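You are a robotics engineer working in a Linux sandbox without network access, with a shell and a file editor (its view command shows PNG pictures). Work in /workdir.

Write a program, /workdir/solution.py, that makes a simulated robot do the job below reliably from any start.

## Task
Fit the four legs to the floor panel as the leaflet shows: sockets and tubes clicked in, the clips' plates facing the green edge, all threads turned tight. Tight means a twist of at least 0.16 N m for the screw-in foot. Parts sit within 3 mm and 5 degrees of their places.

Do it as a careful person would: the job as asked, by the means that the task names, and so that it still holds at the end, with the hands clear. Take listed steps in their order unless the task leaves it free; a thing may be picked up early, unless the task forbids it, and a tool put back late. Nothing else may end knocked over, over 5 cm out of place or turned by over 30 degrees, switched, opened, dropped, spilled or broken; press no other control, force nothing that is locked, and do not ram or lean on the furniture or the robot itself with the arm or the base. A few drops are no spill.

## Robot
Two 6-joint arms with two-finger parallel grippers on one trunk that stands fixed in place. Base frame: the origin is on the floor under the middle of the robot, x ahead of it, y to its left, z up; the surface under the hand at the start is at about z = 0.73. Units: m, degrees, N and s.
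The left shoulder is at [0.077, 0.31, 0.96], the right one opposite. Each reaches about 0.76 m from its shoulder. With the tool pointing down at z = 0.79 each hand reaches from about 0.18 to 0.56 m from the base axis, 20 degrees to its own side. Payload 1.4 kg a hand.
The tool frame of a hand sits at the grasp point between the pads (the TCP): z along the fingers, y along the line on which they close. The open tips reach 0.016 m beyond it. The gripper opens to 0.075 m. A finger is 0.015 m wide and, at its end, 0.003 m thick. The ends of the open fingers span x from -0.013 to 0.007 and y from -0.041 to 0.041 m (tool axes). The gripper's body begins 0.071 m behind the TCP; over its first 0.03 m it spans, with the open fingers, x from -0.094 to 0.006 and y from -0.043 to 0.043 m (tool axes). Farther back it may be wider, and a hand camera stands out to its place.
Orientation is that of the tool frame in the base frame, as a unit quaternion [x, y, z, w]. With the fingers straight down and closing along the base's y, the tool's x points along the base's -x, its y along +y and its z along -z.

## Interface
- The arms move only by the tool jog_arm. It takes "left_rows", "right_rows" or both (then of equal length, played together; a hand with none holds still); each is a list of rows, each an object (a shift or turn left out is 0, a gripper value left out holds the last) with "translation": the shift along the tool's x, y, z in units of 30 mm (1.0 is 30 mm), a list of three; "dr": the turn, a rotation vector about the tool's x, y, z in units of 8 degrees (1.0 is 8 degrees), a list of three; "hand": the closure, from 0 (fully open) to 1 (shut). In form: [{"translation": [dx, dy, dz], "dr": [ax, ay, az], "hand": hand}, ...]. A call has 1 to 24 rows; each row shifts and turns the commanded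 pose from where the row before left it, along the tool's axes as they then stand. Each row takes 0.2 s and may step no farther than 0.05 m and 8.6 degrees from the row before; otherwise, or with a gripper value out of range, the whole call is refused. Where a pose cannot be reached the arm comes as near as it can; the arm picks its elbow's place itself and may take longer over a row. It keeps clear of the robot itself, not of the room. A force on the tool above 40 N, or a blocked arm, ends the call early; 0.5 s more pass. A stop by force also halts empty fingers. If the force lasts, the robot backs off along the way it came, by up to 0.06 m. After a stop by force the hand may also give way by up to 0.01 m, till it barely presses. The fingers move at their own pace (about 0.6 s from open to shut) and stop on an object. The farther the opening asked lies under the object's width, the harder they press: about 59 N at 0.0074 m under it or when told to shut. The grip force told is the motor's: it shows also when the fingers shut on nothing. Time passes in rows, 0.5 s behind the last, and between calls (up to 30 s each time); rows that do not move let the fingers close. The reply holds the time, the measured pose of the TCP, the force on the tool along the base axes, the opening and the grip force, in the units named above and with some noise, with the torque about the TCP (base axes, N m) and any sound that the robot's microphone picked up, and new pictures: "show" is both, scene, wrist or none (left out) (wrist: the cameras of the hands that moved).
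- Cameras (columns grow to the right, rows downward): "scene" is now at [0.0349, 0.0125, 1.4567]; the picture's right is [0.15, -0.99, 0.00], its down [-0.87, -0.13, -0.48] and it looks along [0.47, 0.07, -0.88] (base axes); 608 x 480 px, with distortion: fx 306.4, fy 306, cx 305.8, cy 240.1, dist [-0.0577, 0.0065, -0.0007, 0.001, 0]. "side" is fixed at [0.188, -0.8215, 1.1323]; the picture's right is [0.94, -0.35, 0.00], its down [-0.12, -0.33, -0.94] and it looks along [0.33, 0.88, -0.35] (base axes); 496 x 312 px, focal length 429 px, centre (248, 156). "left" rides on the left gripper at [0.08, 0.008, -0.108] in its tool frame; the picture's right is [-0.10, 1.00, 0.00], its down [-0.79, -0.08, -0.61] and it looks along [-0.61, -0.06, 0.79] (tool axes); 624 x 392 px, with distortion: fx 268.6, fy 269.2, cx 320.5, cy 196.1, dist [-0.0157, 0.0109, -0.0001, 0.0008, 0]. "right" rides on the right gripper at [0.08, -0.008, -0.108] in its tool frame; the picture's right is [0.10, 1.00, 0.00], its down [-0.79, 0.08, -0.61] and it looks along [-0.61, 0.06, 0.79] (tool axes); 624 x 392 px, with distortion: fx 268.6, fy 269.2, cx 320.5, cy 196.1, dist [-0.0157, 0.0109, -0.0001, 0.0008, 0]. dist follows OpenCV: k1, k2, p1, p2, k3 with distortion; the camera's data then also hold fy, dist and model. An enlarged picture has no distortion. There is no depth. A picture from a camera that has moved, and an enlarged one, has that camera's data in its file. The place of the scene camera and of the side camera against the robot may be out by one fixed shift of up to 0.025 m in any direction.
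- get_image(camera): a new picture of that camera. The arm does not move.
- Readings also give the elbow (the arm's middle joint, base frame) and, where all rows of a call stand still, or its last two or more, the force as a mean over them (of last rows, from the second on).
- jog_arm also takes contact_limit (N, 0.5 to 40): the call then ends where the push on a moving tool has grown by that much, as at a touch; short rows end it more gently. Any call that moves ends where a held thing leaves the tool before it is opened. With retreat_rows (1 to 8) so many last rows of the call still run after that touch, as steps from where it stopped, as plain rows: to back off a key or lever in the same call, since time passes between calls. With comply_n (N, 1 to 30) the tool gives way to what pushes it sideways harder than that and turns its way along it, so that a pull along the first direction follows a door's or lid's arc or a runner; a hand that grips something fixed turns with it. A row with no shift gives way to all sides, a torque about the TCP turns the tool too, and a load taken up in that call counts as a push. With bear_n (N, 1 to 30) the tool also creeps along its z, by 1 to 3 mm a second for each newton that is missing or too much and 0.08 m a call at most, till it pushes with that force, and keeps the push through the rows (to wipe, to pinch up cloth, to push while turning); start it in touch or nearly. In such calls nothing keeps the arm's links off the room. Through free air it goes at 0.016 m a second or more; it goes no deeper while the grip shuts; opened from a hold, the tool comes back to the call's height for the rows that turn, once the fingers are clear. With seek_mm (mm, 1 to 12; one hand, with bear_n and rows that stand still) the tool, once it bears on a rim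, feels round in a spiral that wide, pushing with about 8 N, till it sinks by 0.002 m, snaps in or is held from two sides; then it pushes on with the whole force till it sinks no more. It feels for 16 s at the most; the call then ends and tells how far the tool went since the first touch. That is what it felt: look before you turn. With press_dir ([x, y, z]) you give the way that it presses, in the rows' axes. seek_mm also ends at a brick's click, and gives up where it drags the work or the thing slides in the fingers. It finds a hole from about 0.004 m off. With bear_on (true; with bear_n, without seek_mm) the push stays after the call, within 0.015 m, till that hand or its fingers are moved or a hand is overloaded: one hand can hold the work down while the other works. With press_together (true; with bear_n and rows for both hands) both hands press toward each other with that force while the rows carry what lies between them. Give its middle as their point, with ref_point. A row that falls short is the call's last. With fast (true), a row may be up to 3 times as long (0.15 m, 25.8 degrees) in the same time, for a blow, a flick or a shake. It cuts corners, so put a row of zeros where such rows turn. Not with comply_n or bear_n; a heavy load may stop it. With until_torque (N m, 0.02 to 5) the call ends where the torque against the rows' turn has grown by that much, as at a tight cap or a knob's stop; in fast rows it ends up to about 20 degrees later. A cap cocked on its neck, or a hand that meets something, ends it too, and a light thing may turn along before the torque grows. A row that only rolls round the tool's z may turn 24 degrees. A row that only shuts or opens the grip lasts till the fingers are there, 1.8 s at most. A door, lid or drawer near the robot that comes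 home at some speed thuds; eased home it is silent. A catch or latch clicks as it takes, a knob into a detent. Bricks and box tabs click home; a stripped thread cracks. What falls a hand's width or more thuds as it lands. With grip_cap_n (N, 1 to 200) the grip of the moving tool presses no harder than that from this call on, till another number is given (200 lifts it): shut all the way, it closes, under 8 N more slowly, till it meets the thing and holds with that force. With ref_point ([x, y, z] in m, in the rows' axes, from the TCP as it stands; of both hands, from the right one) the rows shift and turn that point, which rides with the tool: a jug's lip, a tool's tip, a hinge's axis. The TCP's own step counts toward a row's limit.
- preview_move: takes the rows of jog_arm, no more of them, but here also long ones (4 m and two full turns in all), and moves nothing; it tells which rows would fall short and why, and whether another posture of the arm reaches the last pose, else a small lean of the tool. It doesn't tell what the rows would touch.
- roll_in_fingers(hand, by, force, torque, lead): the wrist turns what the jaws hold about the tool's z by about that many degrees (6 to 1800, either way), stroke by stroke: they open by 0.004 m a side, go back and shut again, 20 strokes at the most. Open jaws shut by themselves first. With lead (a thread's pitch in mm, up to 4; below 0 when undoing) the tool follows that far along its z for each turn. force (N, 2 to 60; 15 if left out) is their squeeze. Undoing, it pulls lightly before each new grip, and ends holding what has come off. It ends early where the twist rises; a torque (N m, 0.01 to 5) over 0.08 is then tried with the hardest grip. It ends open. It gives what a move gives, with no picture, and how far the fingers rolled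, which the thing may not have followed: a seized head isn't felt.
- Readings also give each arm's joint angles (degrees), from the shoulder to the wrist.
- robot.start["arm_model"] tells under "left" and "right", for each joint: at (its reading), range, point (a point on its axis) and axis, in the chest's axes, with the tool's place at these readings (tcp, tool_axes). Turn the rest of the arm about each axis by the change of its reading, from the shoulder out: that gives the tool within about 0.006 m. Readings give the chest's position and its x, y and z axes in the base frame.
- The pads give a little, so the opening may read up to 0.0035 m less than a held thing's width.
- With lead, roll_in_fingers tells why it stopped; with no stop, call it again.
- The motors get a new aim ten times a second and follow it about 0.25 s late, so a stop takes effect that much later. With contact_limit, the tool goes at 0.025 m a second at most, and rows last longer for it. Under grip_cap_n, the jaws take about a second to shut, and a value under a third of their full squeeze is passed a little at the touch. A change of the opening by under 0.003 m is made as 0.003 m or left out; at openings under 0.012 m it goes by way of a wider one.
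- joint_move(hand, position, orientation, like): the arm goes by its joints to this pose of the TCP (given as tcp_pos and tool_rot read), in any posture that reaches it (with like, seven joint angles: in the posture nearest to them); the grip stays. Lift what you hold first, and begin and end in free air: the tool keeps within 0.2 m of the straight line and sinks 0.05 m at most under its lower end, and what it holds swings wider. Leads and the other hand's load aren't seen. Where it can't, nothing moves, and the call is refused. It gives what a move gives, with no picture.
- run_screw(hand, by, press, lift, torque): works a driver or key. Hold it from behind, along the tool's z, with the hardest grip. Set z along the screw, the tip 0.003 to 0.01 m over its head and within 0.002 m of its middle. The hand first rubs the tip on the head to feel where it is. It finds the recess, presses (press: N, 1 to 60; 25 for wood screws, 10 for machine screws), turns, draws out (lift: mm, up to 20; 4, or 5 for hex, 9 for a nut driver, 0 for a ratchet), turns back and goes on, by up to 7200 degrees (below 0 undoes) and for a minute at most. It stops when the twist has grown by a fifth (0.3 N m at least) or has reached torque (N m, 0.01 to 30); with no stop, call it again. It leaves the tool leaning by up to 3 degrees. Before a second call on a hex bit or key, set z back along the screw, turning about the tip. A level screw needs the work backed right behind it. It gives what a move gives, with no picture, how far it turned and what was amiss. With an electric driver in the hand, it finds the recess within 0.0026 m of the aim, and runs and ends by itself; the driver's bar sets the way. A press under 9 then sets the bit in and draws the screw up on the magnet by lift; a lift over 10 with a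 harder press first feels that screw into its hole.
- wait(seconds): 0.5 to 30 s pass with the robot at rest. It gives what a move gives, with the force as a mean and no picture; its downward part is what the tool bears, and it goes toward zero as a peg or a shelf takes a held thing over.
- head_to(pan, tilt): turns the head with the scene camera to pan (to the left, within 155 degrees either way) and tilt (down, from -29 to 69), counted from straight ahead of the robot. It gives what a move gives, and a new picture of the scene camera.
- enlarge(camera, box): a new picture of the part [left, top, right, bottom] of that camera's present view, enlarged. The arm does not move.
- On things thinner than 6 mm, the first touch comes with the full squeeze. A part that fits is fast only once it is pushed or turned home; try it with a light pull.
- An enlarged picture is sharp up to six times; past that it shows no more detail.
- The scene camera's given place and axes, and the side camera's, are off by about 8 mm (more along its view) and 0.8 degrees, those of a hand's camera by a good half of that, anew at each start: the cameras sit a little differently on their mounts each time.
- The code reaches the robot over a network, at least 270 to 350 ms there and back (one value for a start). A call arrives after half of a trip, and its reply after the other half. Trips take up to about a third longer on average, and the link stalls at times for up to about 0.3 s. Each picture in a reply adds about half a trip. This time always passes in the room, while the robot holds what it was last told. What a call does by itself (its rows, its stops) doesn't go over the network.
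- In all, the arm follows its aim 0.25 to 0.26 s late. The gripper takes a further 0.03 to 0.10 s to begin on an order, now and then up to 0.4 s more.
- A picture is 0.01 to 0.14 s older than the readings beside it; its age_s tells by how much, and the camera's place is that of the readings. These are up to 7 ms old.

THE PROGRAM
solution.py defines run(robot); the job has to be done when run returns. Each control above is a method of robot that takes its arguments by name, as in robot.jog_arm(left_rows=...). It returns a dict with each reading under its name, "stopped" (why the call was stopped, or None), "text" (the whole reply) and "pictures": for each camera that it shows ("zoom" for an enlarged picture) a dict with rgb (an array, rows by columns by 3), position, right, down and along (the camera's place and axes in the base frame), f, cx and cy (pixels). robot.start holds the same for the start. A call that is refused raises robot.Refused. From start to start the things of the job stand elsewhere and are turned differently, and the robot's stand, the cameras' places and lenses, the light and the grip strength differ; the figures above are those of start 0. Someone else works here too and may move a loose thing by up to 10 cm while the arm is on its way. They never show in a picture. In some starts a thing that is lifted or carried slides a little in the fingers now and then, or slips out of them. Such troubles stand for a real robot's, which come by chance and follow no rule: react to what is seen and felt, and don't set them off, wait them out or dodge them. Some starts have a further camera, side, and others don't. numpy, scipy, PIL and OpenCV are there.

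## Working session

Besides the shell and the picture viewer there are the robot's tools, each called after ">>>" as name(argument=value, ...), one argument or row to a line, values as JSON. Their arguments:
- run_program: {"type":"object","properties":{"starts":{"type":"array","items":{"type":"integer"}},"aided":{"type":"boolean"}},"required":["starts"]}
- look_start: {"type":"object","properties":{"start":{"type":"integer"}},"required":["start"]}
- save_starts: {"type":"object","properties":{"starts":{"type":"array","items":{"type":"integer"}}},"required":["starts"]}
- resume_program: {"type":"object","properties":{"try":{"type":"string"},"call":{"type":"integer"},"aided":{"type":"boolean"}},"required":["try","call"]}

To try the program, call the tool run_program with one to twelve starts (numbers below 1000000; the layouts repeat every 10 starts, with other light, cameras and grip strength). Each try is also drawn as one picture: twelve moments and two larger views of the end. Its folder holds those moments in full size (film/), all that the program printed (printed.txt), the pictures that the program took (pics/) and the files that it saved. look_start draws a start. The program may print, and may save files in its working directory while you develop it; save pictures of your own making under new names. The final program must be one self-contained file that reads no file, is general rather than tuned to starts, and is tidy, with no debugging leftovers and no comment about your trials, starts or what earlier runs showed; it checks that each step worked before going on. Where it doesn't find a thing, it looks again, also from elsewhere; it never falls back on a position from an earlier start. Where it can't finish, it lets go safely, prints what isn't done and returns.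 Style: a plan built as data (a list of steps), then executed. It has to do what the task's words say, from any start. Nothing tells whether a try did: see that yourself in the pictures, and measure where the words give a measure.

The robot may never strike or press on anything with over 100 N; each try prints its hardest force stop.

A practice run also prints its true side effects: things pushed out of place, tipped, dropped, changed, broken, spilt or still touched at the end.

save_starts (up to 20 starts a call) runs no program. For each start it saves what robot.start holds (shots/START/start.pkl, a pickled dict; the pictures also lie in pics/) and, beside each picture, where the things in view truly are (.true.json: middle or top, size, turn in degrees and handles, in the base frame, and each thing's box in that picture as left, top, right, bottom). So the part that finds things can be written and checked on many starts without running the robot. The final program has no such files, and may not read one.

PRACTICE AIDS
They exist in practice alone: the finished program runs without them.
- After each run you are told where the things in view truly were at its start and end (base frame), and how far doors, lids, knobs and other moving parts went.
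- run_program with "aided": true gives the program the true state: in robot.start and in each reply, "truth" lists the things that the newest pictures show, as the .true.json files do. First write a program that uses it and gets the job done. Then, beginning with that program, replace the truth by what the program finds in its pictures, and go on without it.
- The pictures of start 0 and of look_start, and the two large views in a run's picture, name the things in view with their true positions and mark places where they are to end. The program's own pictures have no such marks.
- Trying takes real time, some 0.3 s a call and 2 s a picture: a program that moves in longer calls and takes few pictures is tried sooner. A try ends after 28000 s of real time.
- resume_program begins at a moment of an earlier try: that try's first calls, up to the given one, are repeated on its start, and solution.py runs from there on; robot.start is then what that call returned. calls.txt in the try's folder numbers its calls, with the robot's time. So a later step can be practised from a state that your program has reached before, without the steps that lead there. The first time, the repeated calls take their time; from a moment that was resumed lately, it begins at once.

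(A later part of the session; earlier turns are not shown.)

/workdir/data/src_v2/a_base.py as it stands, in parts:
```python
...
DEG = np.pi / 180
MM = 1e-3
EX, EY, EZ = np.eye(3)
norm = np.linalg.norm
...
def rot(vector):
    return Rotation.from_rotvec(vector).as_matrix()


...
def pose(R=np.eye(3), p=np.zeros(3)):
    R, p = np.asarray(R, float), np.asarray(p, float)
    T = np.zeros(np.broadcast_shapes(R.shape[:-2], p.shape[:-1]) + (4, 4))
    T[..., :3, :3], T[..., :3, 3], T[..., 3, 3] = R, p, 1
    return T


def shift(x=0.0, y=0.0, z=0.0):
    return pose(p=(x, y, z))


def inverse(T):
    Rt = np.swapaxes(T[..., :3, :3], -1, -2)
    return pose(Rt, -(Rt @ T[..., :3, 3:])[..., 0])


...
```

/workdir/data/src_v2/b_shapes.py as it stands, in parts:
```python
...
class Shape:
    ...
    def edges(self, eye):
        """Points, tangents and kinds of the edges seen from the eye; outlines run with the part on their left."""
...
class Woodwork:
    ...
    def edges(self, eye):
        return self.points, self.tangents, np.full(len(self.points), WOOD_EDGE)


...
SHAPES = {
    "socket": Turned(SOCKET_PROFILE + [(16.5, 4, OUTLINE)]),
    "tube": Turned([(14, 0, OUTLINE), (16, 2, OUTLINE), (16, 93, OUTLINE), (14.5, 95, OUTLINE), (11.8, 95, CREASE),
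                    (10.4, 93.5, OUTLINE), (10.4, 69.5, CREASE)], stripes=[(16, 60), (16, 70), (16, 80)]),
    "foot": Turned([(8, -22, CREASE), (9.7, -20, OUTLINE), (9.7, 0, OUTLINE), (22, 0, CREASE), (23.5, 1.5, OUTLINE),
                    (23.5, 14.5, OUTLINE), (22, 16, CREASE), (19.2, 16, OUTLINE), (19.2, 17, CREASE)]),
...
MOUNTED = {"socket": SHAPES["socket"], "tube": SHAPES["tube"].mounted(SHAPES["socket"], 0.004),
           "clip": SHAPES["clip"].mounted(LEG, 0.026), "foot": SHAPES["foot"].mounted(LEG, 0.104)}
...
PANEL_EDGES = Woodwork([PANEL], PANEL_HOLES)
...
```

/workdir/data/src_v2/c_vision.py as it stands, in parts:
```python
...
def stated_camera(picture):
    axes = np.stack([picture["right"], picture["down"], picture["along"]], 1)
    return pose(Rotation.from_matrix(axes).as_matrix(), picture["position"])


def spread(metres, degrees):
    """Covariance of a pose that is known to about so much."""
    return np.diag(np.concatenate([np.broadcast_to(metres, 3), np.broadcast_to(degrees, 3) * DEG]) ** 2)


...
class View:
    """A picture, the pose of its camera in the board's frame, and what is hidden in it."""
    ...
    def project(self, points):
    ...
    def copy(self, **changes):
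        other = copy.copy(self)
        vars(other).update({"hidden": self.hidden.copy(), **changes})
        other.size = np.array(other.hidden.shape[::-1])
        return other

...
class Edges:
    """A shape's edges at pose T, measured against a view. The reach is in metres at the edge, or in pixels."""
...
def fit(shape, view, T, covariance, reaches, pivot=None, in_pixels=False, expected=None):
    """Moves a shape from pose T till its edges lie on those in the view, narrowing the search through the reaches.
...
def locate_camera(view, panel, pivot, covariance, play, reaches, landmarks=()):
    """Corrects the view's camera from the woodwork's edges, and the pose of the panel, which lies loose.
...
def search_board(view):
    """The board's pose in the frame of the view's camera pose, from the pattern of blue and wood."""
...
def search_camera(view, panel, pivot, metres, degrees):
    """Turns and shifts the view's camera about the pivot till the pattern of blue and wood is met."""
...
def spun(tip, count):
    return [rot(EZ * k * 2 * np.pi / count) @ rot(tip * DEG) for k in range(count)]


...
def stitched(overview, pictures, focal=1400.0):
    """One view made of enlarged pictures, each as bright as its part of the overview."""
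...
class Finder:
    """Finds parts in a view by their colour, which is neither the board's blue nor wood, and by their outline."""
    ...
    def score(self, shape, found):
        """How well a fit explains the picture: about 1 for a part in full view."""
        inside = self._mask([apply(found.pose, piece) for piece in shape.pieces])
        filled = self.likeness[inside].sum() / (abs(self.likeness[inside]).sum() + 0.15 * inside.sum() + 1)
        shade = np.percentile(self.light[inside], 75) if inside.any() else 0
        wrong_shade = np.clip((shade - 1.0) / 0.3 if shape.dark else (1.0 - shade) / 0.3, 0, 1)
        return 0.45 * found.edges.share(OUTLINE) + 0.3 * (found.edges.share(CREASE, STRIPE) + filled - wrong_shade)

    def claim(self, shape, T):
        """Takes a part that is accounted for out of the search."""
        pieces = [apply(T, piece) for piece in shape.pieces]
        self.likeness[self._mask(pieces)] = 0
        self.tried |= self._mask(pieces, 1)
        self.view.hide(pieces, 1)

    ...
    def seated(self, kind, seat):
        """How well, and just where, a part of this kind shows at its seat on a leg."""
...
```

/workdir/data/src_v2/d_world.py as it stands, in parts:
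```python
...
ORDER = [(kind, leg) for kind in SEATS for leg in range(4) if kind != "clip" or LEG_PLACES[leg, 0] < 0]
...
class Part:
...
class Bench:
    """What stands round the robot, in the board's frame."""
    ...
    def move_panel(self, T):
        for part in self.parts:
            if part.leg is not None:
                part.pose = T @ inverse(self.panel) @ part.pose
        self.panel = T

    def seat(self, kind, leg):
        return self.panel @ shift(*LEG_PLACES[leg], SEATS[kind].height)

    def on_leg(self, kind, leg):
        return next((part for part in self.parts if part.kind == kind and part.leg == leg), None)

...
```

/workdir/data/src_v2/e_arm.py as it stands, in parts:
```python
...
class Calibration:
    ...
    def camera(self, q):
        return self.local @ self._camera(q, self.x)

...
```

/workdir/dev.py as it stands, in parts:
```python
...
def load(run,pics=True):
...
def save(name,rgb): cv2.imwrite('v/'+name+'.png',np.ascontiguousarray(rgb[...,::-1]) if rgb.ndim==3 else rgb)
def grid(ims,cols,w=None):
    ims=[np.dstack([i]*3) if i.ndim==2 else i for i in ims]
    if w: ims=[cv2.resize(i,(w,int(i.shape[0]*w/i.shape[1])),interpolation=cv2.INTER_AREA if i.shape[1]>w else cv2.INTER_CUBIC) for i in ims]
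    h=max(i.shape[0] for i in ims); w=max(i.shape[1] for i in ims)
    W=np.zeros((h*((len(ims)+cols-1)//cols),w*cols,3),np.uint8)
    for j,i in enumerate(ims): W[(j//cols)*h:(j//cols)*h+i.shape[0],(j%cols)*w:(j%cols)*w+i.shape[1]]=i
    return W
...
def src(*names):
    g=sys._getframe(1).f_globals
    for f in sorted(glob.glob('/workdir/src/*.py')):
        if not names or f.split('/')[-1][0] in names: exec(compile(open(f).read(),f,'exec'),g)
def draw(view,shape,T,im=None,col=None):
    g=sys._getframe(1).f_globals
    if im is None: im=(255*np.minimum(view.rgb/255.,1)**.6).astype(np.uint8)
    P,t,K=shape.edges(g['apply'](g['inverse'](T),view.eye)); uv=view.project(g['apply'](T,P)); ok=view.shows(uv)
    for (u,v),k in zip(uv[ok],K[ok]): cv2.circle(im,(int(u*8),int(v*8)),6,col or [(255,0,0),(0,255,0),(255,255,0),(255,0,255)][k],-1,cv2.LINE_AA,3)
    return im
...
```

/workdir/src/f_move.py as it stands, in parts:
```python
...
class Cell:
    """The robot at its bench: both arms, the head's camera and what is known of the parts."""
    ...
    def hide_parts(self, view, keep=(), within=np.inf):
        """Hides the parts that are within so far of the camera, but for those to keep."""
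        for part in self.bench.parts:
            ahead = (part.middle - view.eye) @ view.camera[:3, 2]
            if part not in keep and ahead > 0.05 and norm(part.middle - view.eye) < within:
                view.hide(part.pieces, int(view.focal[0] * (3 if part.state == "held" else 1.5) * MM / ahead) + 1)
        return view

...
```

View /tmp/m.png

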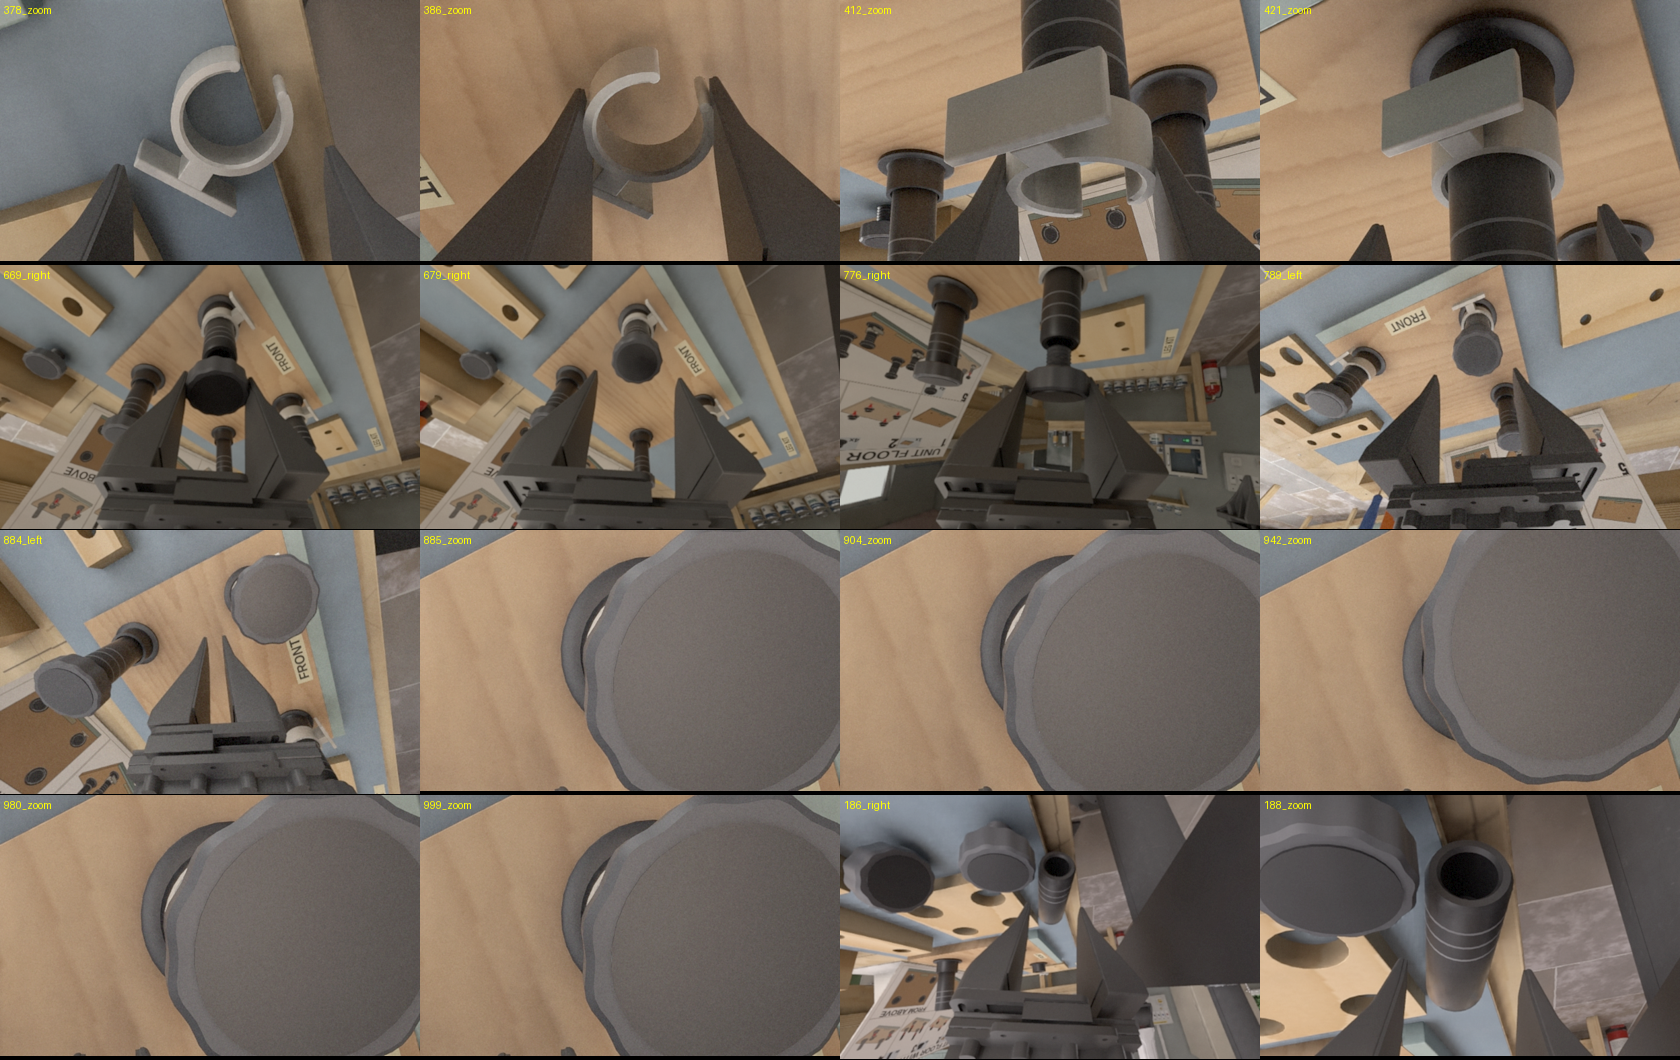

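```bash
cd /workdir && for f in runs/02[0-7]_start*/log.txt; do grep -B7 "left the tool" $f | grep -E "take|shut|left the tool|hand " | sed -E 's/ sd \([^)]*\)//; s/  +/ /g; s/Trouble\(.the (left|right) arm stopped: stopped//; s/the commanded pose is now the measured one//' | cut -c1-150 | sed "s|^|$(echo $f | cut -d/ -f2) |"; done; echo; for f in runs/02[2-7]_start*/log.txt; do n=$(awk '/STEP 16/{p=1} p&&/take clip/{c++} END{print c+0}' $f); [ $n -gt 0 ] && echo "$f retakes $n: $(awk '/STEP 16/{p=1} p&&/(sight|seated clip|TROUBLE)/' $f | sed -E 's/  +/ /g' | cut -c1-110 | tr '\n' ';' | cut -c1-700)"; done; cat tr.py
```

```text
024_start41  231 454 take tube (9.3 -216.5 755.3) t90 right h62 lean 70
024_start41  241 477 shut w 0.0313 off (-0.3 -0.0 -1.2|-0.1 0.0 -0.0)
024_start41  242 479 TROUBLE  in row 5 (right hand): the held thing left the tool; ') send < follow < glide < rise < take < carry_out < bring < click_in < f < exe
024_start42  200 398 take tube (-128.5 -409.6 755.2) t90 right h62 lean 70
024_start42  211 422 shut w 0.0308 off (-0.9 0.1 -0.4|0.1 -0.3 0.0)
024_start42  213 426 TROUBLE  in row 4 (right hand): the held thing left the tool; ') send < follow < travel < travel_to < hover < insert < carry_out < bring < cl
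025_start52  297 595 take clip (111.0 336.8 748.1) t0 left h17 lean 46
025_start52  309 624 shut w 0.0404 off (-0.7 0.1 -1.0|-0.2 -0.1 0.2)
025_start52  311 629 TROUBLE  in row 5 (left hand): the held thing left the tool; ') send < follow < travel < travel_to < hover < insert < carry_out < bring < sli
025_start52  436 844 take foot (95.5 -418.6 758.2) t11 right h9 lean 45
025_start52  447 869 shut w 0.047 off (-1.4 -1.1 -0.5|0.2 -0.3 -0.0)
025_start52  448 872 TROUBLE  in row 5 (right hand): the held thing left the tool; ') send < follow < glide < rise < take < carry_out < bring < screw_in < f < exe
026_start64  134 260 take tube (179.2 -84.9 755.3) t90 left h20 lean 120
026_start64  145 288 shut w 0.0312 off (-0.1 -0.5 -1.3|0.1 -0.0 -0.1)
026_start64  148 299 TROUBLE  in row 18 (left hand): the held thing left the tool; ') send < follow < travel < travel_to < hover < set_down < carry_out < make_roo
026_start69  298 568 take tube (-188.1 -139.8 754.5) t90 left h77 lean -100
026_start69  308 594 shut w 0.0307 off (-1.5 1.1 2.2|-0.4 -0.0 -0.1)
026_start69  311 603 TROUBLE  in row 11 (left hand): the held thing left the tool; ') send < follow < travel < travel_to < hover < set_down < carry_out < bring < 
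027_start71  390 742 take clip (-90.6 289.7 762.0) t0 left h17 lean 32
027_start71  398 761 shut w 0.0402 off (0.8 0.7 -0.3|-0.3 0.3 0.1)
027_start71  400 766 TROUBLE  in row 6 (left hand): the held thing left the tool; ') send < follow < travel < travel_to < hover < insert < carry_out < bring < sli

runs/022_start15/log.txt retakes 1:  940 1936 seated clip (-61.0 101.9) 0.90 (0.8 0.2 0.4|0.3 1.0 0.6); 940 1936 seated clip (-65.1 -98.0) 0.85 (0.7 0.1 0.1|-0.3 0.9 12.7); 943 1956 sight COVERED; 965 1986 seated clip (-61.0 101.9) 0.91 (0.8 0.2 0.4|0.2 1.0 0.5); 965 1986 seated clip (-65.1 -98.0) 0.92 (0.2 0.1 -0.6|-0.2 0.7 -0.7);
runs/024_start40/log.txt retakes 2:  839 1763 seated clip (-65.6 100.2) 0.95 (0.2 0.5 -0.5|0.4 0.3 1.0); 839 1763 seated clip (-65.8 -99.8) 0.94 (0.1 0.1 -0.7|-0.3 0.6 19.4); 842 1783 sight clip True x1 sup 0.95/72 o0.95 c0.00 slide 0.0 moved (-1.1 0.6 0.9|0.1 -0.4 -1.8) ERR(-2.2 0.5; 858 1819 sight clip True x1 sup 0.88/67 o0.88 c0.00 slide 0.0 moved (0.6 -0.2 0.4|-0.0 0.3 0.1) ERR(-2.5 0.2 ; 882 1848 seated clip (-65.6 100.2) 0.95 (0.2 0.5 -0.5|0.4 0.3 1.1); 882 1848 seated clip (-66.0 -99.8) 0.94 (-0.0 0.3 -0.8|0.1 0.8 -0.9);
runs/024_start43/log.txt retakes 1:  948 2010 seated clip (-63.0 101.3) 0.91 (0.0 0.8 -0.6|0.4 0.4 0.2); 948 2010 seated clip (-67.1 -98.7) 0.94 (0.4 -0.3 -0.6|0.4 0.7 -8.5); 951 2028 sight clip True x1 sup 0.95/77 o0.93 c0.92 slide 0.0 moved (-1.6 -1.0 1.6|1.2 -0.6 3.9) ERR(-2.9 -1.; 974 2055 seated clip (-63.0 101.3) 0.91 (0.0 0.8 -0.5|0.5 0.4 0.2); 974 2055 seated clip (-67.1 -98.7) 0.96 (0.3 0.8 0.0|0.2 0.9 -2.6);
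runs/024_start45/log.txt retakes 1:  947 1927 seated clip (-62.8 101.6) 0.74 (0.8 0.2 0.2|0.2 0.0 -28.7); 947 1927 seated clip (-66.0 -98.4) 0.94 (0.1 0.4 -1.3|0.1 0.8 1.0); 950 1943 sight clip True x1 sup 0.90/60 o0.96 c0.33 slide 0.0 moved (1.1 -0.9 2.1|-1.4 -2.8 3.3) ERR(0.9 0.2 ; 971 1967 seated clip (-62.8 101.7) 0.92 (0.3 1.0 -0.0|0.4 0.6 0.1); 971 1967 seated clip (-66.1 -98.3) 0.95 (0.1 0.4 -1.2|0.1 0.7 1.1);
runs/025_start56/log.txt retakes 1: 1015 2078 seated clip (-64.5 100.9) 0.97 (-0.2 0.5 -0.7|0.2 0.4 12.9);1015 2078 seated clip (-67.2 -99.1) 0.95 (0.0 0.3 -0.8|0.3 1.0 0.9);1018 2098 sight clip True x1 sup 0.95/54 o0.94 c0.50 slide 0.0 moved (-0.1 -0.1 1.0|-0.6 2.6 -0.3) ERR(-0.8 0.;1042 2126 seated clip (-64.5 100.9) 0.92 (0.0 1.2 0.1|0.4 0.5 0.2);1042 2126 seated clip (-67.2 -99.1) 0.96 (0.0 0.3 -0.8|0.3 1.1 0.9);
runs/025_start57/log.txt retakes 1:  874 1826 seated clip (-62.2 101.2) 0.75 (0.3 0.9 -0.6|0.2 0.2 12.3); 874 1826 seated clip (-65.4 -98.7) 0.93 (0.5 -1.0 0.7|-0.1 0.8 -1.6); 877 1843 sight clip True x1 sup 0.96/72 o0.96 c0.00 slide 0.0 moved (-0.2 1.6 1.2|0.5 0.1 -1.8) ERR(-1.7 1.2 ; 899 1871 seated clip (-62.2 101.2) 0.94 (0.6 -0.7 0.3|0.1 1.0 0.0); 899 1871 seated clip (-65.4 -98.8) 0.92 (0.4 -1.0 0.7|-0.1 0.8 -1.5);
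runs/025_start58/log.txt retakes 3:  852 1810 seated clip (-65.1 105.6) 0.92 (0.4 0.8 -0.3|0.3 0.5 4.5); 852 1810 seated clip (-72.2 -94.3) 0.96 (0.2 0.3 -0.6|0.1 0.7 -0.2); 852 1810 TROUBLE Trouble('no clear way for the left arm') route < travel < travel_to < stand_off < take < tak; 863 1821 seated clip (-65.0 105.6) 0.92 (0.4 0.9 -0.3|0.3 0.5 4.5); 863 1821 seated clip (-72.2 -94.2) 0.96 (0.2 0.4 -0.5|0.1 0.7 -0.2); 863 1821 TROUBLE Trouble('no clear way for the left arm') route < travel < travel_to < stand_off < take < tak; 874 1832 seated clip (-65.1 105.6) 0.91 (0.3 0.8 -0.3|0.2 0.5 4.5); 874 1832 seated clip (-72.2 -94.3) 0.96 (0.2 0.3 -0.5|0.1 0.7 -0.2); 877 1848 sight clip True x1 sup 0.94/66 o0.97 c0.00 slide 0.0 move
runs/025_start59/log.txt retakes 7:  865 1780 seated clip (-66.2 100.5) 0.92 (0.2 0.8 0.1|0.3 0.7 -0.4); 865 1780 seated clip (-65.3 -99.5) 0.95 (-0.3 0.6 -0.9|0.2 0.8 -5.7); 865 1780 TROUBLE Trouble('no clear way for the left arm') route < travel < travel_to < stand_off < take < tak; 874 1788 seated clip (-66.2 100.5) 0.92 (0.2 0.8 0.1|0.3 0.6 -0.4); 874 1788 seated clip (-65.3 -99.5) 0.95 (-0.3 0.6 -0.9|0.2 0.9 -5.7); 874 1788 TROUBLE Trouble('no clear way for the left arm') route < travel < travel_to < stand_off < take < tak; 883 1796 seated clip (-66.2 100.5) 0.92 (0.2 0.8 0.1|0.4 0.6 -0.4); 883 1796 seated clip (-65.3 -99.5) 0.94 (-0.4 0.7 -0.9|0.2 0.9 -5.7); 883 1796 TROUBLE Trouble('no clear way for the left arm') route
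runs/026_start65/log.txt retakes 3:  874 1841 seated clip (-61.9 100.5) 0.91 (0.7 -0.3 0.3|0.4 0.7 -3.8); 874 1841 seated clip (-65.4 -99.5) 0.93 (0.0 0.0 -0.7|-0.6 0.4 18.5); 878 1862 sight clip True x1 sup 0.95/41 o0.94 c0.85 slide 0.0 moved (-0.5 0.4 -0.1|0.5 -0.9 1.1) ERR(-0.6 -0.; 893 1902 sight clip True x1 sup 0.95/41 o0.95 c0.00 slide 0.0 moved (0.2 2.6 -0.5|-3.4 0.8 -0.1) ERR(-0.1 2.3; 896 1912 sight clip True x1 sup 0.97/57 o0.97 c0.00 slide 0.0 moved (0.5 -2.3 0.5|2.6 -1.6 -0.4) ERR(0.2 -0.1; 917 1935 seated clip (-61.9 100.5) 0.93 (0.4 -0.2 -0.7|0.4 0.6 0.7); 917 1935 seated clip (-65.4 -99.5) 0.91 (0.9 0.6 0.3|-0.1 0.9 -1.2);
runs/026_start68/log.txt retakes 3:  836 1746 seated clip (-65.3 102.7) 0.93 (0.2 0.6 -1.8|0.6 0.6 -7.0); 836 1746 seated clip (-69.1 -97.2) 0.92 (0.4 -0.9 0.1|0.1 1.0 -5.9); 840 1764 sight clip True x1 sup 0.95/72 o0.92 c0.92 slide 0.0 moved (-0.8 -1.0 0.7|-0.1 -0.6 2.5) ERR(-2.2 -1; 856 1800 sight COVERED; 875 1824 seated clip (-65.3 102.7) 0.87 (0.8 -0.3 0.2|0.3 0.6 1.1); 875 1824 seated clip (-69.1 -97.2) 0.92 (0.4 0.9 -0.5|0.2 1.0 -3.3); 878 1839 sight clip True x1 sup 0.88/118 o0.87 c0.85 slide 0.0 moved (1.1 1.0 -5.0|-0.2 -2.0 0.3) ERR(-0.1 1.; 898 1864 seated clip (-65.2 102.7) 0.89 (0.8 -0.3 0.2|0.3 0.5 1.0); 898 1864 seated clip (-69.0 -97.2) 0.94 (0.1 -0.9 -0.3|-0.0 1.0 0.7);
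runs/026_start69/log.txt retakes 1:  883 1819 seated clip (-63.2 100.1) 0.95 (-0.1 0.8 -1.1|0.4 0.5 1.7); 883 1819 seated clip (-74.5 -99.6) 0.94 (0.4 0.8 -0.2|-0.1 0.7 14.8); 887 1841 sight COVERED; 908 1869 seated clip (-63.1 100.1) 0.96 (-0.1 0.8 -1.0|0.5 0.5 1.7); 908 1869 seated clip (-74.5 -99.6) 0.95 (0.6 -0.3 0.4|0.2 0.7 0.2);
runs/027_start70/log.txt retakes 1:  845 1744 seated clip (-67.0 100.5) 0.96 (0.2 0.7 -0.4|0.5 0.5 1.1); 845 1744 seated clip (-65.2 -99.5) 0.95 (-0.0 0.1 -1.5|-0.0 0.9 8.1); 849 1766 sight clip True x1 sup 0.96/66 o0.95 c0.87 slide 0.0 moved (-0.8 -0.5 1.9|0.1 -0.5 3.4) ERR(-2.1 -1.; 871 1791 seated clip (-67.0 100.6) 0.96 (0.2 0.6 -0.4|0.5 0.5 1.1); 871 1791 seated clip (-65.3 -99.4) 0.95 (0.2 1.1 0.2|0.2 1.0 0.0);
runs/027_start73/log.txt retakes 1:  846 1796 seated clip (-63.9 101.2) 0.92 (-0.1 0.8 -0.7|0.2 0.5 1.1); 846 1796 seated clip (-65.8 -98.8) 0.94 (0.1 1.0 -0.5|0.1 1.0 6.5); 850 1815 sight clip True x1 sup 0.96/67 o0.96 c0.00 slide 0.0 moved (-0.4 0.0 0.8|0.1 -0.8 3.4) ERR(-1.9 -0.9; 872 1841 seated clip (-63.9 101.2) 0.92 (-0.0 0.8 -0.6|0.3 0.4 1.1); 872 1841 seated clip (-65.8 -98.7) 0.96 (0.1 0.9 -0.2|0.1 0.9 0.3);
runs/027_start74/log.txt retakes 1:  846 1766 seated clip (-64.4 99.4) 0.86 (-0.1 0.5 -1.2|0.6 0.7 0.8); 846 1766 seated clip (-63.4 -100.6) 0.82 (0.3 -0.7 -0.4|-0.1 0.8 -5.1); 850 1787 sight clip True x1 sup 0.95/39 o0.95 c0.33 slide 0.0 moved (0.7 -0.1 -0.7|0.0 -1.0 0.3) ERR(0.9 -1.0; 874 1817 seated clip (-64.4 99.4) 0.85 (-0.1 0.5 -1.2|0.6 0.7 0.8); 874 1817 seated clip (-63.4 -100.6) 0.81 (0.5 0.7 -0.3|-0.1 0.9 -1.0);
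runs/027_start78/log.txt retakes 1:  831 1729 seated clip (-63.8 100.7) 0.83 (0.7 -0.3 0.6|0.5 0.7 -5.5); 831 1729 seated clip (-65.3 -99.3) 0.89 (0.1 0.1 -0.8|-0.2 1.0 -0.2); 835 1749 sight clip True x1 sup 0.94/52 o0.94 c0.00 slide 0.0 moved (1.6 0.5 0.6|-0.6 1.7 -0.4) ERR(0.8 0.8 1; 858 1777 seated clip (-63.5 100.8) 0.90 (0.5 0.3 0.2|0.4 0.8 0.8); 858 1777 seated clip (-65.2 -99.1) 0.91 (0.1 0.0 -1.0|0.0 1.0 -0.2);
from dev import *
# tr.py run name x y : how the thing nearest to board place (x,y in mm) moved
run=sys.argv[1]; s=int(run.split('start')[1])%10; O=np.array([PANELS[s][0]-.001,PANELS[s][1],0]); L=load(run,False); off=int(sys.argv[2])
for spec in sys.argv[3:]:
    name,x,y=spec.split(','); last=None; out=[]
    for n,nm,k,r in L:
        if r.get('truth') and r.get('pictures'):
            ts=[t for t in r['truth'] if name in t['name'] and np.hypot(*((np.array(t['centre'])-O)[:2]*1e3-[float(x),float(y)]))<25]
            if ts:
                t=ts[0]; cur=(tuple(((np.array(t['centre'])-O)*1e3).round().astype(int).tolist()),t['yaw'],t.get('tilt'))
                if cur!=last: out.append('%d:%s y%d t%s'%(n+off*(n<0),' '.join(map(str,cur[0])),cur[1],cur[2])); last=cur
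    print(spec,' | '.join(out))
```

```bash
cd /workdir && cat > cv1.py <<'E'
from dev import *
from PIL import Image
src()
def pic(run,n):
    p=json.load(open('runs/%s/pics/%s.json'%(run,n))); p['rgb']=np.array(Image.open('runs/%s/pics/%s.png'%(run,n)).convert('RGB')); return p
run='032_start3909'; O=shift(-.425,-.11,0)
b=Bench(O); b.panel=pose(rot(EZ*-.5*DEG),[0,0,0]); b.parts=[Part(k,b.seat(k,l)@shift(0,0,-.009*(k=='foot'))@pose(rot(EZ*7*DEG*(k=='clip'))),'fitted',l) for k,l in ORDER]
class C: bench=b
ims=[]
for a,z in (('884_left','885_zoom'),('941_left','942_zoom'),('998_left','999_zoom')):
    p=pic(run,a); v=View(p,O@stated_camera(p)); piv=v.eye+v.camera[:3,2]*.15
    Cell.hide_parts(C,v); v2=v.copy()
    search_camera(v2,b.panel,piv,.008,2.5)
    r=locate_camera(v2,b.panel,piv,spread(.01,3),.001,(16,12,8,5,3,2)); print(r[2].support,r[3].support)
    zv=View(pic(run,z),v2.camera); clip=b.on_leg('clip',2)
    n0=len(Edges(zv,clip.shape,clip.pose,MM).hit)
    Cell.hide_parts(C,zv,[clip,b.on_leg('tube',2),b.on_leg('socket',2)],norm(clip.middle-zv.eye))
    f=b.on_leg('foot',2); print('edges',n0,len(Edges(zv,clip.shape,clip.pose,MM).hit),'foot ahead',(f.middle-zv.eye)@zv.camera[:3,2])
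    im=(255*np.minimum(zv.rgb/255.,1)**.6).astype(np.uint8); im[zv.hidden>0]=im[zv.hidden>0]*[1,.8,1]
    ims.append(draw(zv,clip.shape,clip.pose,im))
    ims.append(draw(v2,PANEL_EDGES,b.panel))
save('cv1',grid(ims,2,700))
E
python cv1.py; sed -n 1,119p src/f_move.py | sed -n 35,119p
```

```text
0.6666666666666666 0.6896551724137931
edges 65 0 foot ahead 0.11661865613344587
0.7547169811320755 0.6966292134831461
edges 63 0 foot ahead 0.11607126755400228
0.6159420289855072 0.6896551724137931
edges 66 0 foot ahead 0.11680342828200294
    def _way(self, arm, stops, width):
        """Samples a path through joint angles; returns them, the gap at each and the motion between them."""
        path = [stops[0][None]]
        for a, b in zip(stops, stops[1:]):
            path.append(np.linspace(a, b, int(abs(b - a).max() / (5 * DEG)) + 3)[1:])
        path = np.concatenate(path)
        centres, radii = arm.balls(path, width)
        gaps = self.bench.gap(centres, radii)
        others, other_radii = self.other(arm).balls(self.other(arm).q)
        if norm(centres[:, -10:, None] - others[-10:], axis=-1).min() < 0.45:
            gaps = np.minimum(gaps, gap_between(centres, radii, others, other_radii))
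        return path, gaps, norm(np.diff(centres, axis=0), axis=-1).max(1)

    def _climb(self, arm, q, width):
        """A way out of a narrow place: small steps of the joints, each to where there is most room and height."""
        way = [q]
        while len(way) < 16 and self.bench.gap(*arm.balls(way[-1], width)) < 0.045:
            steps = self.random.uniform(-1, 1, (150, 6)) * np.array([1.2, 2, 2, 3, 3, 3]) * DEG
            tries = np.clip(way[-1] + steps, JOINT_LOW + DEG, JOINT_HIGH - DEG)
            centres, radii = arm.balls(tries, width)
            way.append(tries[(self.bench.gap(centres, radii) + 0.3 * centres[..., 2].min(1)).argmax()])
        return way[1:]

    def _detours(self, arm, q, width):
        """Lists of ways to joint angles q, as their corners; the plainest come first."""
        def raised(joints):
            T = arm.model.tool(joints)
            inward = unit((apply(arm.model.base, ARM_BASE[arm.side]) - T[:3, 3]) * [1, 1, 0])
            moves = [EZ * 0.05, EZ * 0.11, EZ * 0.05 + inward * 0.04, EZ * 0.12 + inward * 0.07, -T[:3, 2] * 0.07]
            options, room = arm.model.joints(pose(p=np.array(moves)) @ T)
            return [[]] + [[option] for option in options[room > 3 * DEG]]

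        yield [[]]
        ups, downs = raised(arm.goal), raised(q)
        high = np.array([(arm.goal[0] + q[0]) / 2, 5 * DEG, 85 * DEG, 55 * DEG, 0, (arm.goal[5] + q[5]) / 2])
        yield [a + b for a, b in zip(ups[1:], downs[1:])]
        yield [a + b for a in ups for b in downs]
        yield [a + [high] + b for a in ups for b in downs]
        up, down = self._climb(arm, arm.goal, width), self._climb(arm, q, width)[::-1]
        yield [up + down, up + [high] + down]

    def route(self, arm, q, width):
        """The quickest clear path to joint angles q, in rows that are the shorter the closer things are."""
        best = (np.inf, None, None, 0)
        for vias in self._detours(arm, q, width):
            for via in vias:
                path, gaps, moves = self._way(arm, [arm.goal, *via, q], width)
                travelled = np.concatenate([[0], np.cumsum(moves)])
                needed = np.minimum(gaps[0] + 0.25 * travelled, gaps[-1] + 0.25 * (travelled[-1] - travelled))
                lack = max(0, (np.minimum(needed, 0.02) - 3 * MM - gaps).max())
                times = np.concatenate([[0], np.cumsum(moves / np.clip(np.minimum(gaps[1:], gaps[:-1]), 0.012, 0.055))])
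                cost = times[-1] + 3000 * lack
                if cost < best[0] and (lack == 0 or gaps[1:-1].min() > min(gaps[0], gaps[-1], 6 * MM) - MM):
                    best = (cost, path, times, lack)
            if best[1] is not None and best[3] == 0:
                break
        _, path, times, _ = best
        if path is None:
            raise Trouble(f"no clear way for the {arm.side} arm")
        ticks = np.linspace(0, times[-1], int(times[-1]) + 2)
        ticks = np.concatenate([ticks[1:-1], [ticks[-1] - 0.3 * ticks[1]], ticks[-1:]])
        return np.stack([np.interp(ticks, times, column) for column in path.T], 1)

    def travel(self, arm, q, opening=None, **options):
        if abs(q - arm.goal).max() > 20 * DEG:
            arm.model.local = np.eye(4)
        if opening is not None and opening < arm.width - 0.01 and self.bench.gap(*arm.balls(arm.q, opening)) > 0.01:
            arm.grasp(opening)
        path = self.route(arm, q, None if opening is None else max(arm.width, opening))
        arm.opening = arm.opening if opening is None else opening
        arm.follow(path, **options)

    def travel_to(self, arm, T, **options):
        self.park(self.other(arm))
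        q, room = arm.model.joints(T)
        if room < 0:
            raise Trouble(f"the {arm.side} arm cannot reach that far")
        self.travel(arm, q, **options)

    def park(self, arm):
        q = park_joints(arm.side)
        if abs(arm.goal - q).max() > DEG:
            self.travel(arm, q, rest=0)
        if arm.adrift:
            arm.jump(q)
```

View /workdir/v/cv1.png

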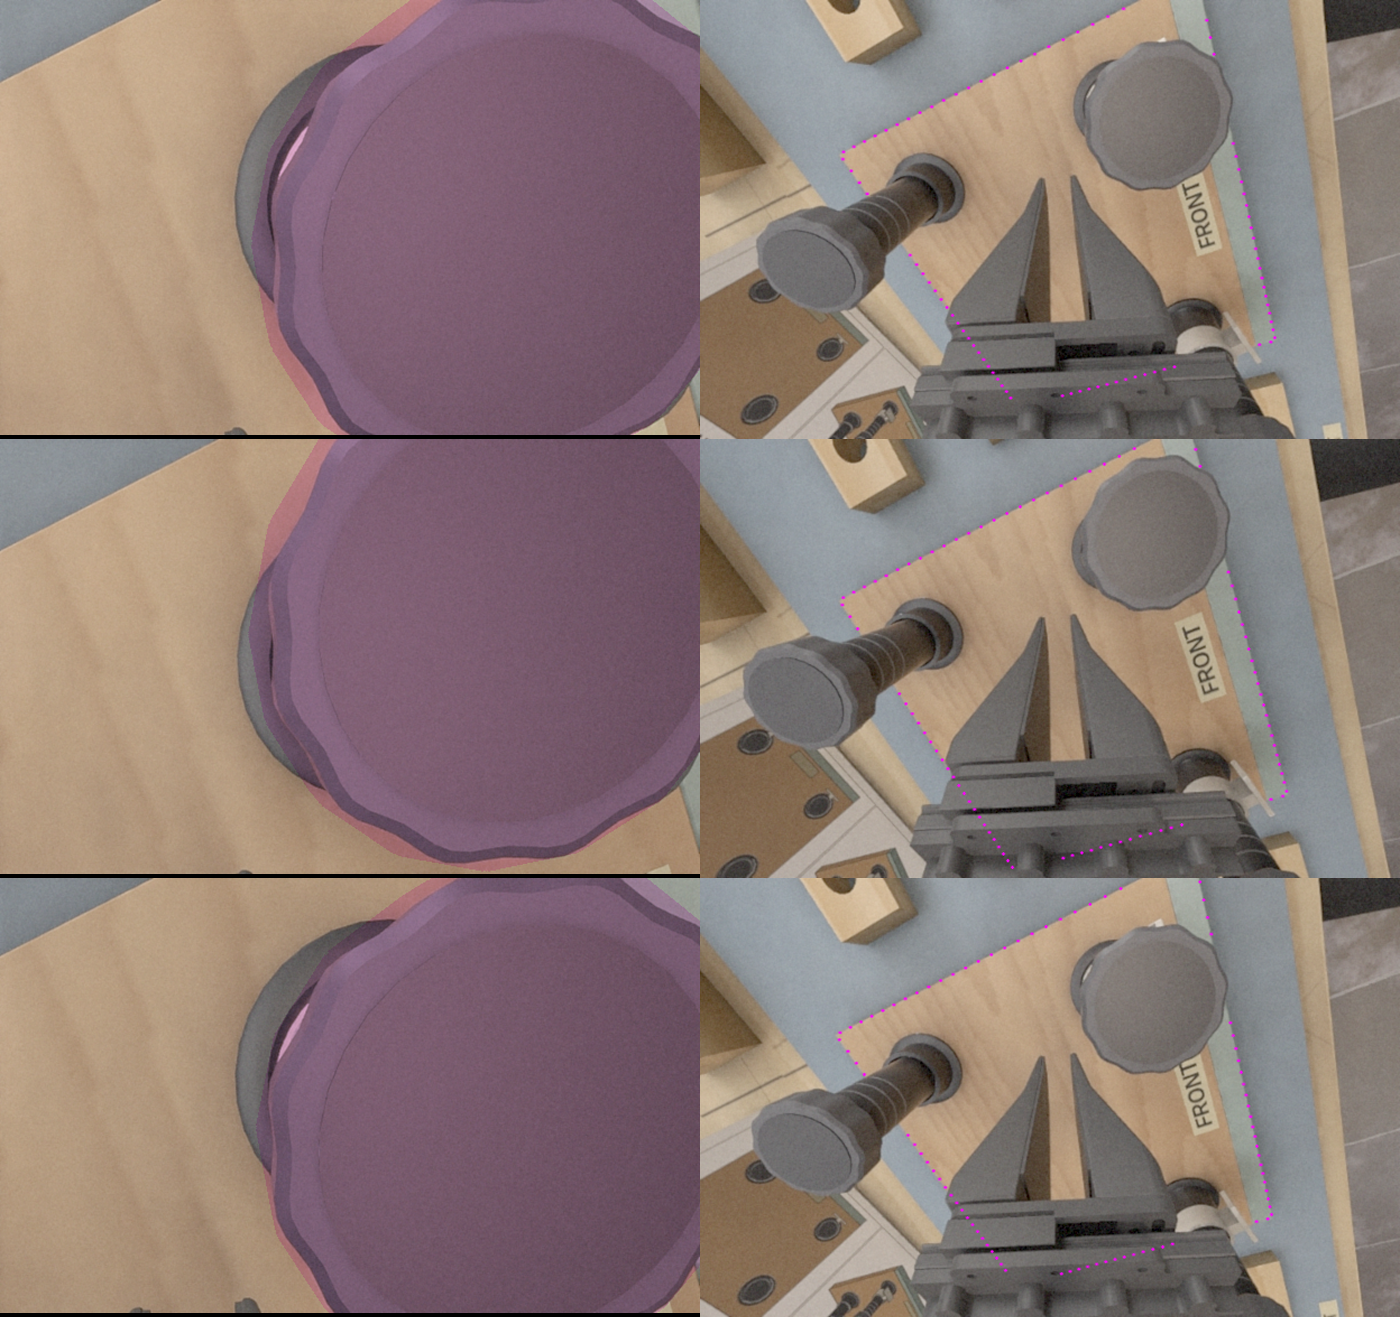

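```bash
cd /workdir && sed -n 300,420p src/c_vision.py; cat > cv2_.py <<'E'
from dev import *
from PIL import Image
src()
def pic(run,n):
    p=json.load(open('runs/%s/pics/%s.json'%(run,n))); p['rgb']=np.array(Image.open('runs/%s/pics/%s.png'%(run,n)).convert('RGB')); return p
def last_survey(run,which=-1):
    import os
    names=sorted((f[:-4] for f in os.listdir('runs/%s/pics'%run) if f.endswith('.png')),key=lambda n:int(n.split('_')[0]))
    i=[k for k,n in enumerate(names) if n.endswith('scene')][which]; zs=[]
    for n in names[i+1:]:
        if not n.endswith('zoom'): break
        zs.append(pic(run,n))
    return pic(run,names[i]),zs
def head(run,which=-1):
    S,Z=last_survey(run,which); v=View(S,stated_camera(S)); B=search_board(v); v.camera=inverse(B)@v.camera
    b=Bench(inverse(B)); b.parts=[Part(k,b.seat(k,l)@shift(0,0,-.009*(k=='foot')),'fitted',l) for k,l in ORDER]
    class C: bench=b
    locate_camera(v,b.panel,EZ*.75,spread(.02,2),.002,(5,3,2)); locate_camera(v,b.panel,EZ*.75,spread(.008,1),.002,(6,4,3,2))
    view=stitched(v,Z)
    for _ in range(2):
        moved=Cell.hide_parts(C,view.copy()); panel,_,e1,e2=locate_camera(moved,b.panel,EZ*.75,spread(.004,.4),.006,(18,10,6,3,2)); b.move_panel(panel); view=view.copy(camera=moved.camera)
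    return b,view
if __name__=='__main__':
    b,view=head('032_start3909'); finder=Finder(view.copy(),b.panel); im=None
    for kind,leg in reversed(ORDER):
        if kind in('foot','clip'):
            g=finder.seated(kind,b.seat(kind,leg)); print(kind,leg,'%.2f'%g.score,np.arctan2(g.pose[1,0],g.pose[0,0])/DEG)
            if kind=='clip':
                shape=MOUNTED['clip']; doubt=spread([0.7*MM,0.7*MM,1.5*MM],[1,1,6])
                for R in spun(EX*0,24):
                    f=fit(shape,finder.view,b.seat(kind,leg)@pose(R),doubt,np.array([3,2,1.2,1])*MM); print('   %4.0f sup %.2f/%d score %.2f'%(np.arctan2(f.pose[1,0],f.pose[0,0])/DEG,f.edges.support,len(f.edges.hit),finder.score(shape,f)),end=';')
                print()
            im=draw(finder.view,MOUNTED[kind],g.pose,im)
            finder.claim(SHAPES[kind],g.pose)
    uv=view.project(np.array([[-.065,.1,.8],[-.065,-.1,.8]])).astype(int)
    raw=(255*np.minimum(view.rgb/255.,1)**.6).astype(np.uint8)
    save('cv2',grid([a[v-110:v+110,u-110:u+110] for u,v in uv for a in (raw,im)],4,400))
E
python cv2_.py
```

```text
# --------------------------------------------------------------------------------------
# Finding the loose parts
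# --------------------------------------------------------------------------------------

def tilted(*tilts):
    """Axes of a round part for each (tilt from upright in degrees, number of directions)."""
    return [tool_axes(k * 2 * np.pi / count, np.pi - tilt * DEG) for tilt, count in tilts for k in range(count)]


def spun(tip, count):
    return [rot(EZ * k * 2 * np.pi / count) @ rot(tip * DEG) for k in range(count)]


RESTING = {                                         # the ways in which a part lies on a flat top
    "socket": tilted((0, 1), (26, 16), (109, 18), (180, 1)),
    "tube": tilted((0, 1), (90, 40), (180, 1)),
    "foot": tilted((0, 1), (63, 18), (180, 1)),
    "clip": spun(EX * 0, 30) + spun(EY * -90, 16) + spun(EX * 90, 16),
}
LEANING = {                                         # and further ones against something
    "socket": tilted((13, 8), (45, 14), (80, 14)),
    "tube": tilted((20, 8), (45, 12), (78, 30), (102, 30)),
    "foot": tilted((18, 8), (35, 12), (50, 14), (90, 14), (160, 8)),
    "clip": spun(EY * 90, 12),
}


def stitched(overview, pictures, focal=1400.0):
    """One view made of enlarged pictures, each as bright as its part of the overview."""
    tiles = [View(picture, overview.camera) for picture in pictures]
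    spans = np.array([(-tile.centre / tile.focal, (tile.size - tile.centre) / tile.focal) for tile in tiles])
    centre, size = -spans.min((0, 1)) * focal, np.ceil(np.ptp(spans, axis=(0, 1)) * focal).astype(int).tolist()
    view = View({"rgb": np.zeros((size[1], size[0], 3)), "f": focal, "cx": centre[0], "cy": centre[1]}, overview.camera)
    view.hidden[:] = 1
    for tile in tiles:
        rays = tile.ray(corners(*(np.linspace(0.1, 0.9, 20) * n for n in tile.size), [0])[:, :2]) + tile.eye
        gain = np.median(np.divide(*(sample(v.rgb, v.project(rays)[None]) + 5 for v in (overview, tile))))
        scale = focal / tile.focal
        onto = np.column_stack([np.diag(scale), centre - scale * tile.centre])
        cv2.warpAffine(tile.rgb * np.float32(gain), onto, size, view.rgb, cv2.INTER_LINEAR, cv2.BORDER_TRANSPARENT)
        cv2.warpAffine(tile.hidden, onto, size, view.hidden, cv2.INTER_NEAREST, cv2.BORDER_TRANSPARENT)
    return view


def rested(shape, T, eye, panel):
    """Pose T, slid along the line of sight till the part rests on the woodwork."""
    middle = apply(T, shape.middle)
    rises = np.arange(TABLE_TOP + 0.005, PANEL_TOP + 0.075, 0.7 * MM) - middle[2]
    slides = rises[:, None] * (eye - middle) / (eye - middle)[2]
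    points = apply(T, shape.points) + slides[:, None]
    clear = (points[..., 2] - ground(points, panel, 2 * MM, holes=True)).min(1) > -0.4 * MM
    return shift(*slides[clear.argmax()]) @ T


@dataclass
class Guess:
    kind: str
    pose: np.ndarray
    resting: bool
    cover: float = 1.3
    score: float = 0.0


def by_score(guess):
    return guess.score


def grain_of(view):
    """How the picture's edges run at each pixel: a vector at twice their angle, of length 1 for a clear edge."""
    light = np.log(cv2.GaussianBlur(view.rgb.mean(2), (0, 0), 0.9) + 15)
    dx, dy = (cv2.Sobel(light, cv2.CV_32F, *order, scale=1 / 8) for order in ((1, 0), (0, 1)))
    grain = np.dstack([dy * dy - dx * dx, -2 * dx * dy]) / (dx * dx + dy * dy + 0.025 ** 2)[..., None]
    return cv2.GaussianBlur(grain, (0, 0), 0.8)


class Finder:
    """Finds parts in a view by their colour, which is neither the board's blue nor wood, and by their outline."""
    CELL = 1.6 * MM

    def __init__(self, view, panel):
        self.view, self.panel, self.grain = view, panel, grain_of(view)
        pixel = norm(view.eye - view.on_level(view.size / 2, BOARD_TOP)) / view.focal[0]
        self.small = small = view.shrunk(min(1.0, pixel / self.CELL))
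        points, blue = shown_ground(small, panel, 2)
        warmth, light = small.warmth(0.6), small.rgb.mean(2)
        cold, warm, bright = (np.median(sample(image, small.project(points[chosen])[None])) if chosen.any() else np.nan
                              for image, chosen in ((warmth, blue), (warmth, ~blue), (light, blue)))
        self.light = light / bright
        tone = (warmth - cold) / (warm - cold)
        coloured = np.clip(np.minimum((tone - 0.11) / 0.06, (0.72 - tone) / 0.1), -1, 1)
        dark = np.clip((0.30 - self.light) / 0.08, -1, 1)
        x, y, _ = small.on_level(np.moveaxis(np.indices(small.size), 0, -1), TABLE_TOP).T
        self.zone = (x > TABLE[0] + 0.003) & (x < 0.232) & (abs(y) < TABLE[3] - 0.004)
        plain = self.zone & ~self._mask([apply(panel, mark) for mark in PANEL_MARKS], 1)
        self.likeness = np.where(plain, np.maximum(coloured, np.where(tone < 1.0, dark, -1)), np.maximum(dark, 0))
        for T, blocks, holes in ((np.eye(4), RACKS, RACK_HOLES), (panel, [PANEL], PANEL_HOLES)):
            bores = self._mask([apply(T, circle(r + 2 * MM, z) + [x, y, 0]) for x, y, z, r in holes])
            for block in blocks:
                x0, x1, y0, y1, z = block + np.array([3, -3, 3, -3, 0]) * MM
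                top = self._mask([apply(T, corners((x0, x1), (y0, y1), [z]))]) & plain & ~bores & (small.hidden == 0)
                if top.sum() > 100:
                    shade, tint = (image[top] / np.percentile(image[top], 65) for image in (light, tone))
                    unlike_wood = np.clip(np.maximum(0.58 - shade, 0.78 - tint) / 0.07, -1, 1)
                    self.likeness[top] = np.maximum(self.likeness[top], unlike_wood)
        self.likeness = np.nan_to_num(self.likeness * (small.hidden == 0)).astype(np.float32)
        self.tried = np.zeros_like(self.zone)

    def _mask(self, pieces, margin=0):
        return self.small.paint(np.zeros_like(self.small.hidden), pieces, margin) > 0

    def score(self, shape, found):
        """How well a fit explains the picture: about 1 for a part in full view."""
        inside = self._mask([apply(found.pose, piece) for piece in shape.pieces])
        filled = self.likeness[inside].sum() / (abs(self.likeness[inside]).sum() + 0.15 * inside.sum() + 1)
        shade = np.percentile(self.light[inside], 75) if inside.any() else 0
        wrong_shade = np.clip((shade - 1.0) / 0.3 if shape.dark else (1.0 - shade) / 0.3, 0, 1)
        return 0.45 * found.edges.share(OUTLINE) + 0.3 * (found.edges.share(CREASE, STRIPE) + filled - wrong_shade)

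    def claim(self, shape, T):
foot 3 0.81 -0.46818893386287974
foot 2 0.79 -0.46048917550639407
foot 1 0.83 -0.4652772947588935
foot 0 0.78 -0.4617749094426189
clip 3 0.94 14.038537093924639
      4 sup 0.62/130 score 0.68;     14 sup 0.93/131 score 0.94;     34 sup 0.61/138 score 0.70;     46 sup 0.64/131 score 0.71;     61 sup 0.59/129 score 0.64;     81 sup 0.59/125 score 0.61;     93 sup 0.56/121 score 0.57;    110 sup 0.47/116 score 0.47;    113 sup 0.44/119 score 0.44;    135 sup 0.45/106 score 0.41;    147 sup 0.57/97 score 0.49;    158 sup 0.61/97 score 0.54;    173 sup 0.65/90 score 0.58;   -171 sup 0.71/85 score 0.65;   -155 sup 0.83/74 score 0.67;   -141 sup 0.81/73 score 0.67;   -127 sup 0.69/83 score 0.65;   -106 sup 0.66/94 score 0.61;    -89 sup 0.68/100 score 0.58;    -78 sup 0.52/101 score 0.46;    -58 sup 0.49/111 score 0.45;    -49 sup 0.48/119 score 0.46;    -27 sup 0.55/121 score 0.56;    -15 sup 0.59/127 score 0.61;
clip 2 0.70 161.5252151432597
      2 sup 0.64/139 score 0.68;     15 sup 0.65/131 score 0.68;     33 sup 0.62/127 score 0.62;     47 sup 0.59/126 score 0.58;     65 sup 0.53/120 score 0.50;     76 sup 0.50/116 score 0.44;     86 sup 0.39/126 score 0.38;    100 sup 0.47/102 score 0.37;    115 sup 0.57/92 score 0.46;    131 sup 0.63/92 score 0.54;    149 sup 0.71/82 score 0.63;    162 sup 0.87/66 score 0.70;    179 sup 0.88/64 score 0.60;   -168 sup 0.75/79 score 0.49;   -152 sup 0.69/83 score 0.58;   -141 sup 0.65/91 score 0.53;   -121 sup 0.60/95 score 0.47;   -108 sup 0.44/101 score 0.34;    -90 sup 0.42/111 score 0.37;    -74 sup 0.50/119 score 0.42;    -62 sup 0.55/121 score 0.48;    -46 sup 0.59/126 score 0.57;    -29 sup 0.59/130 score 0.60;    -12 sup 0.63/129 score 0.66;
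```

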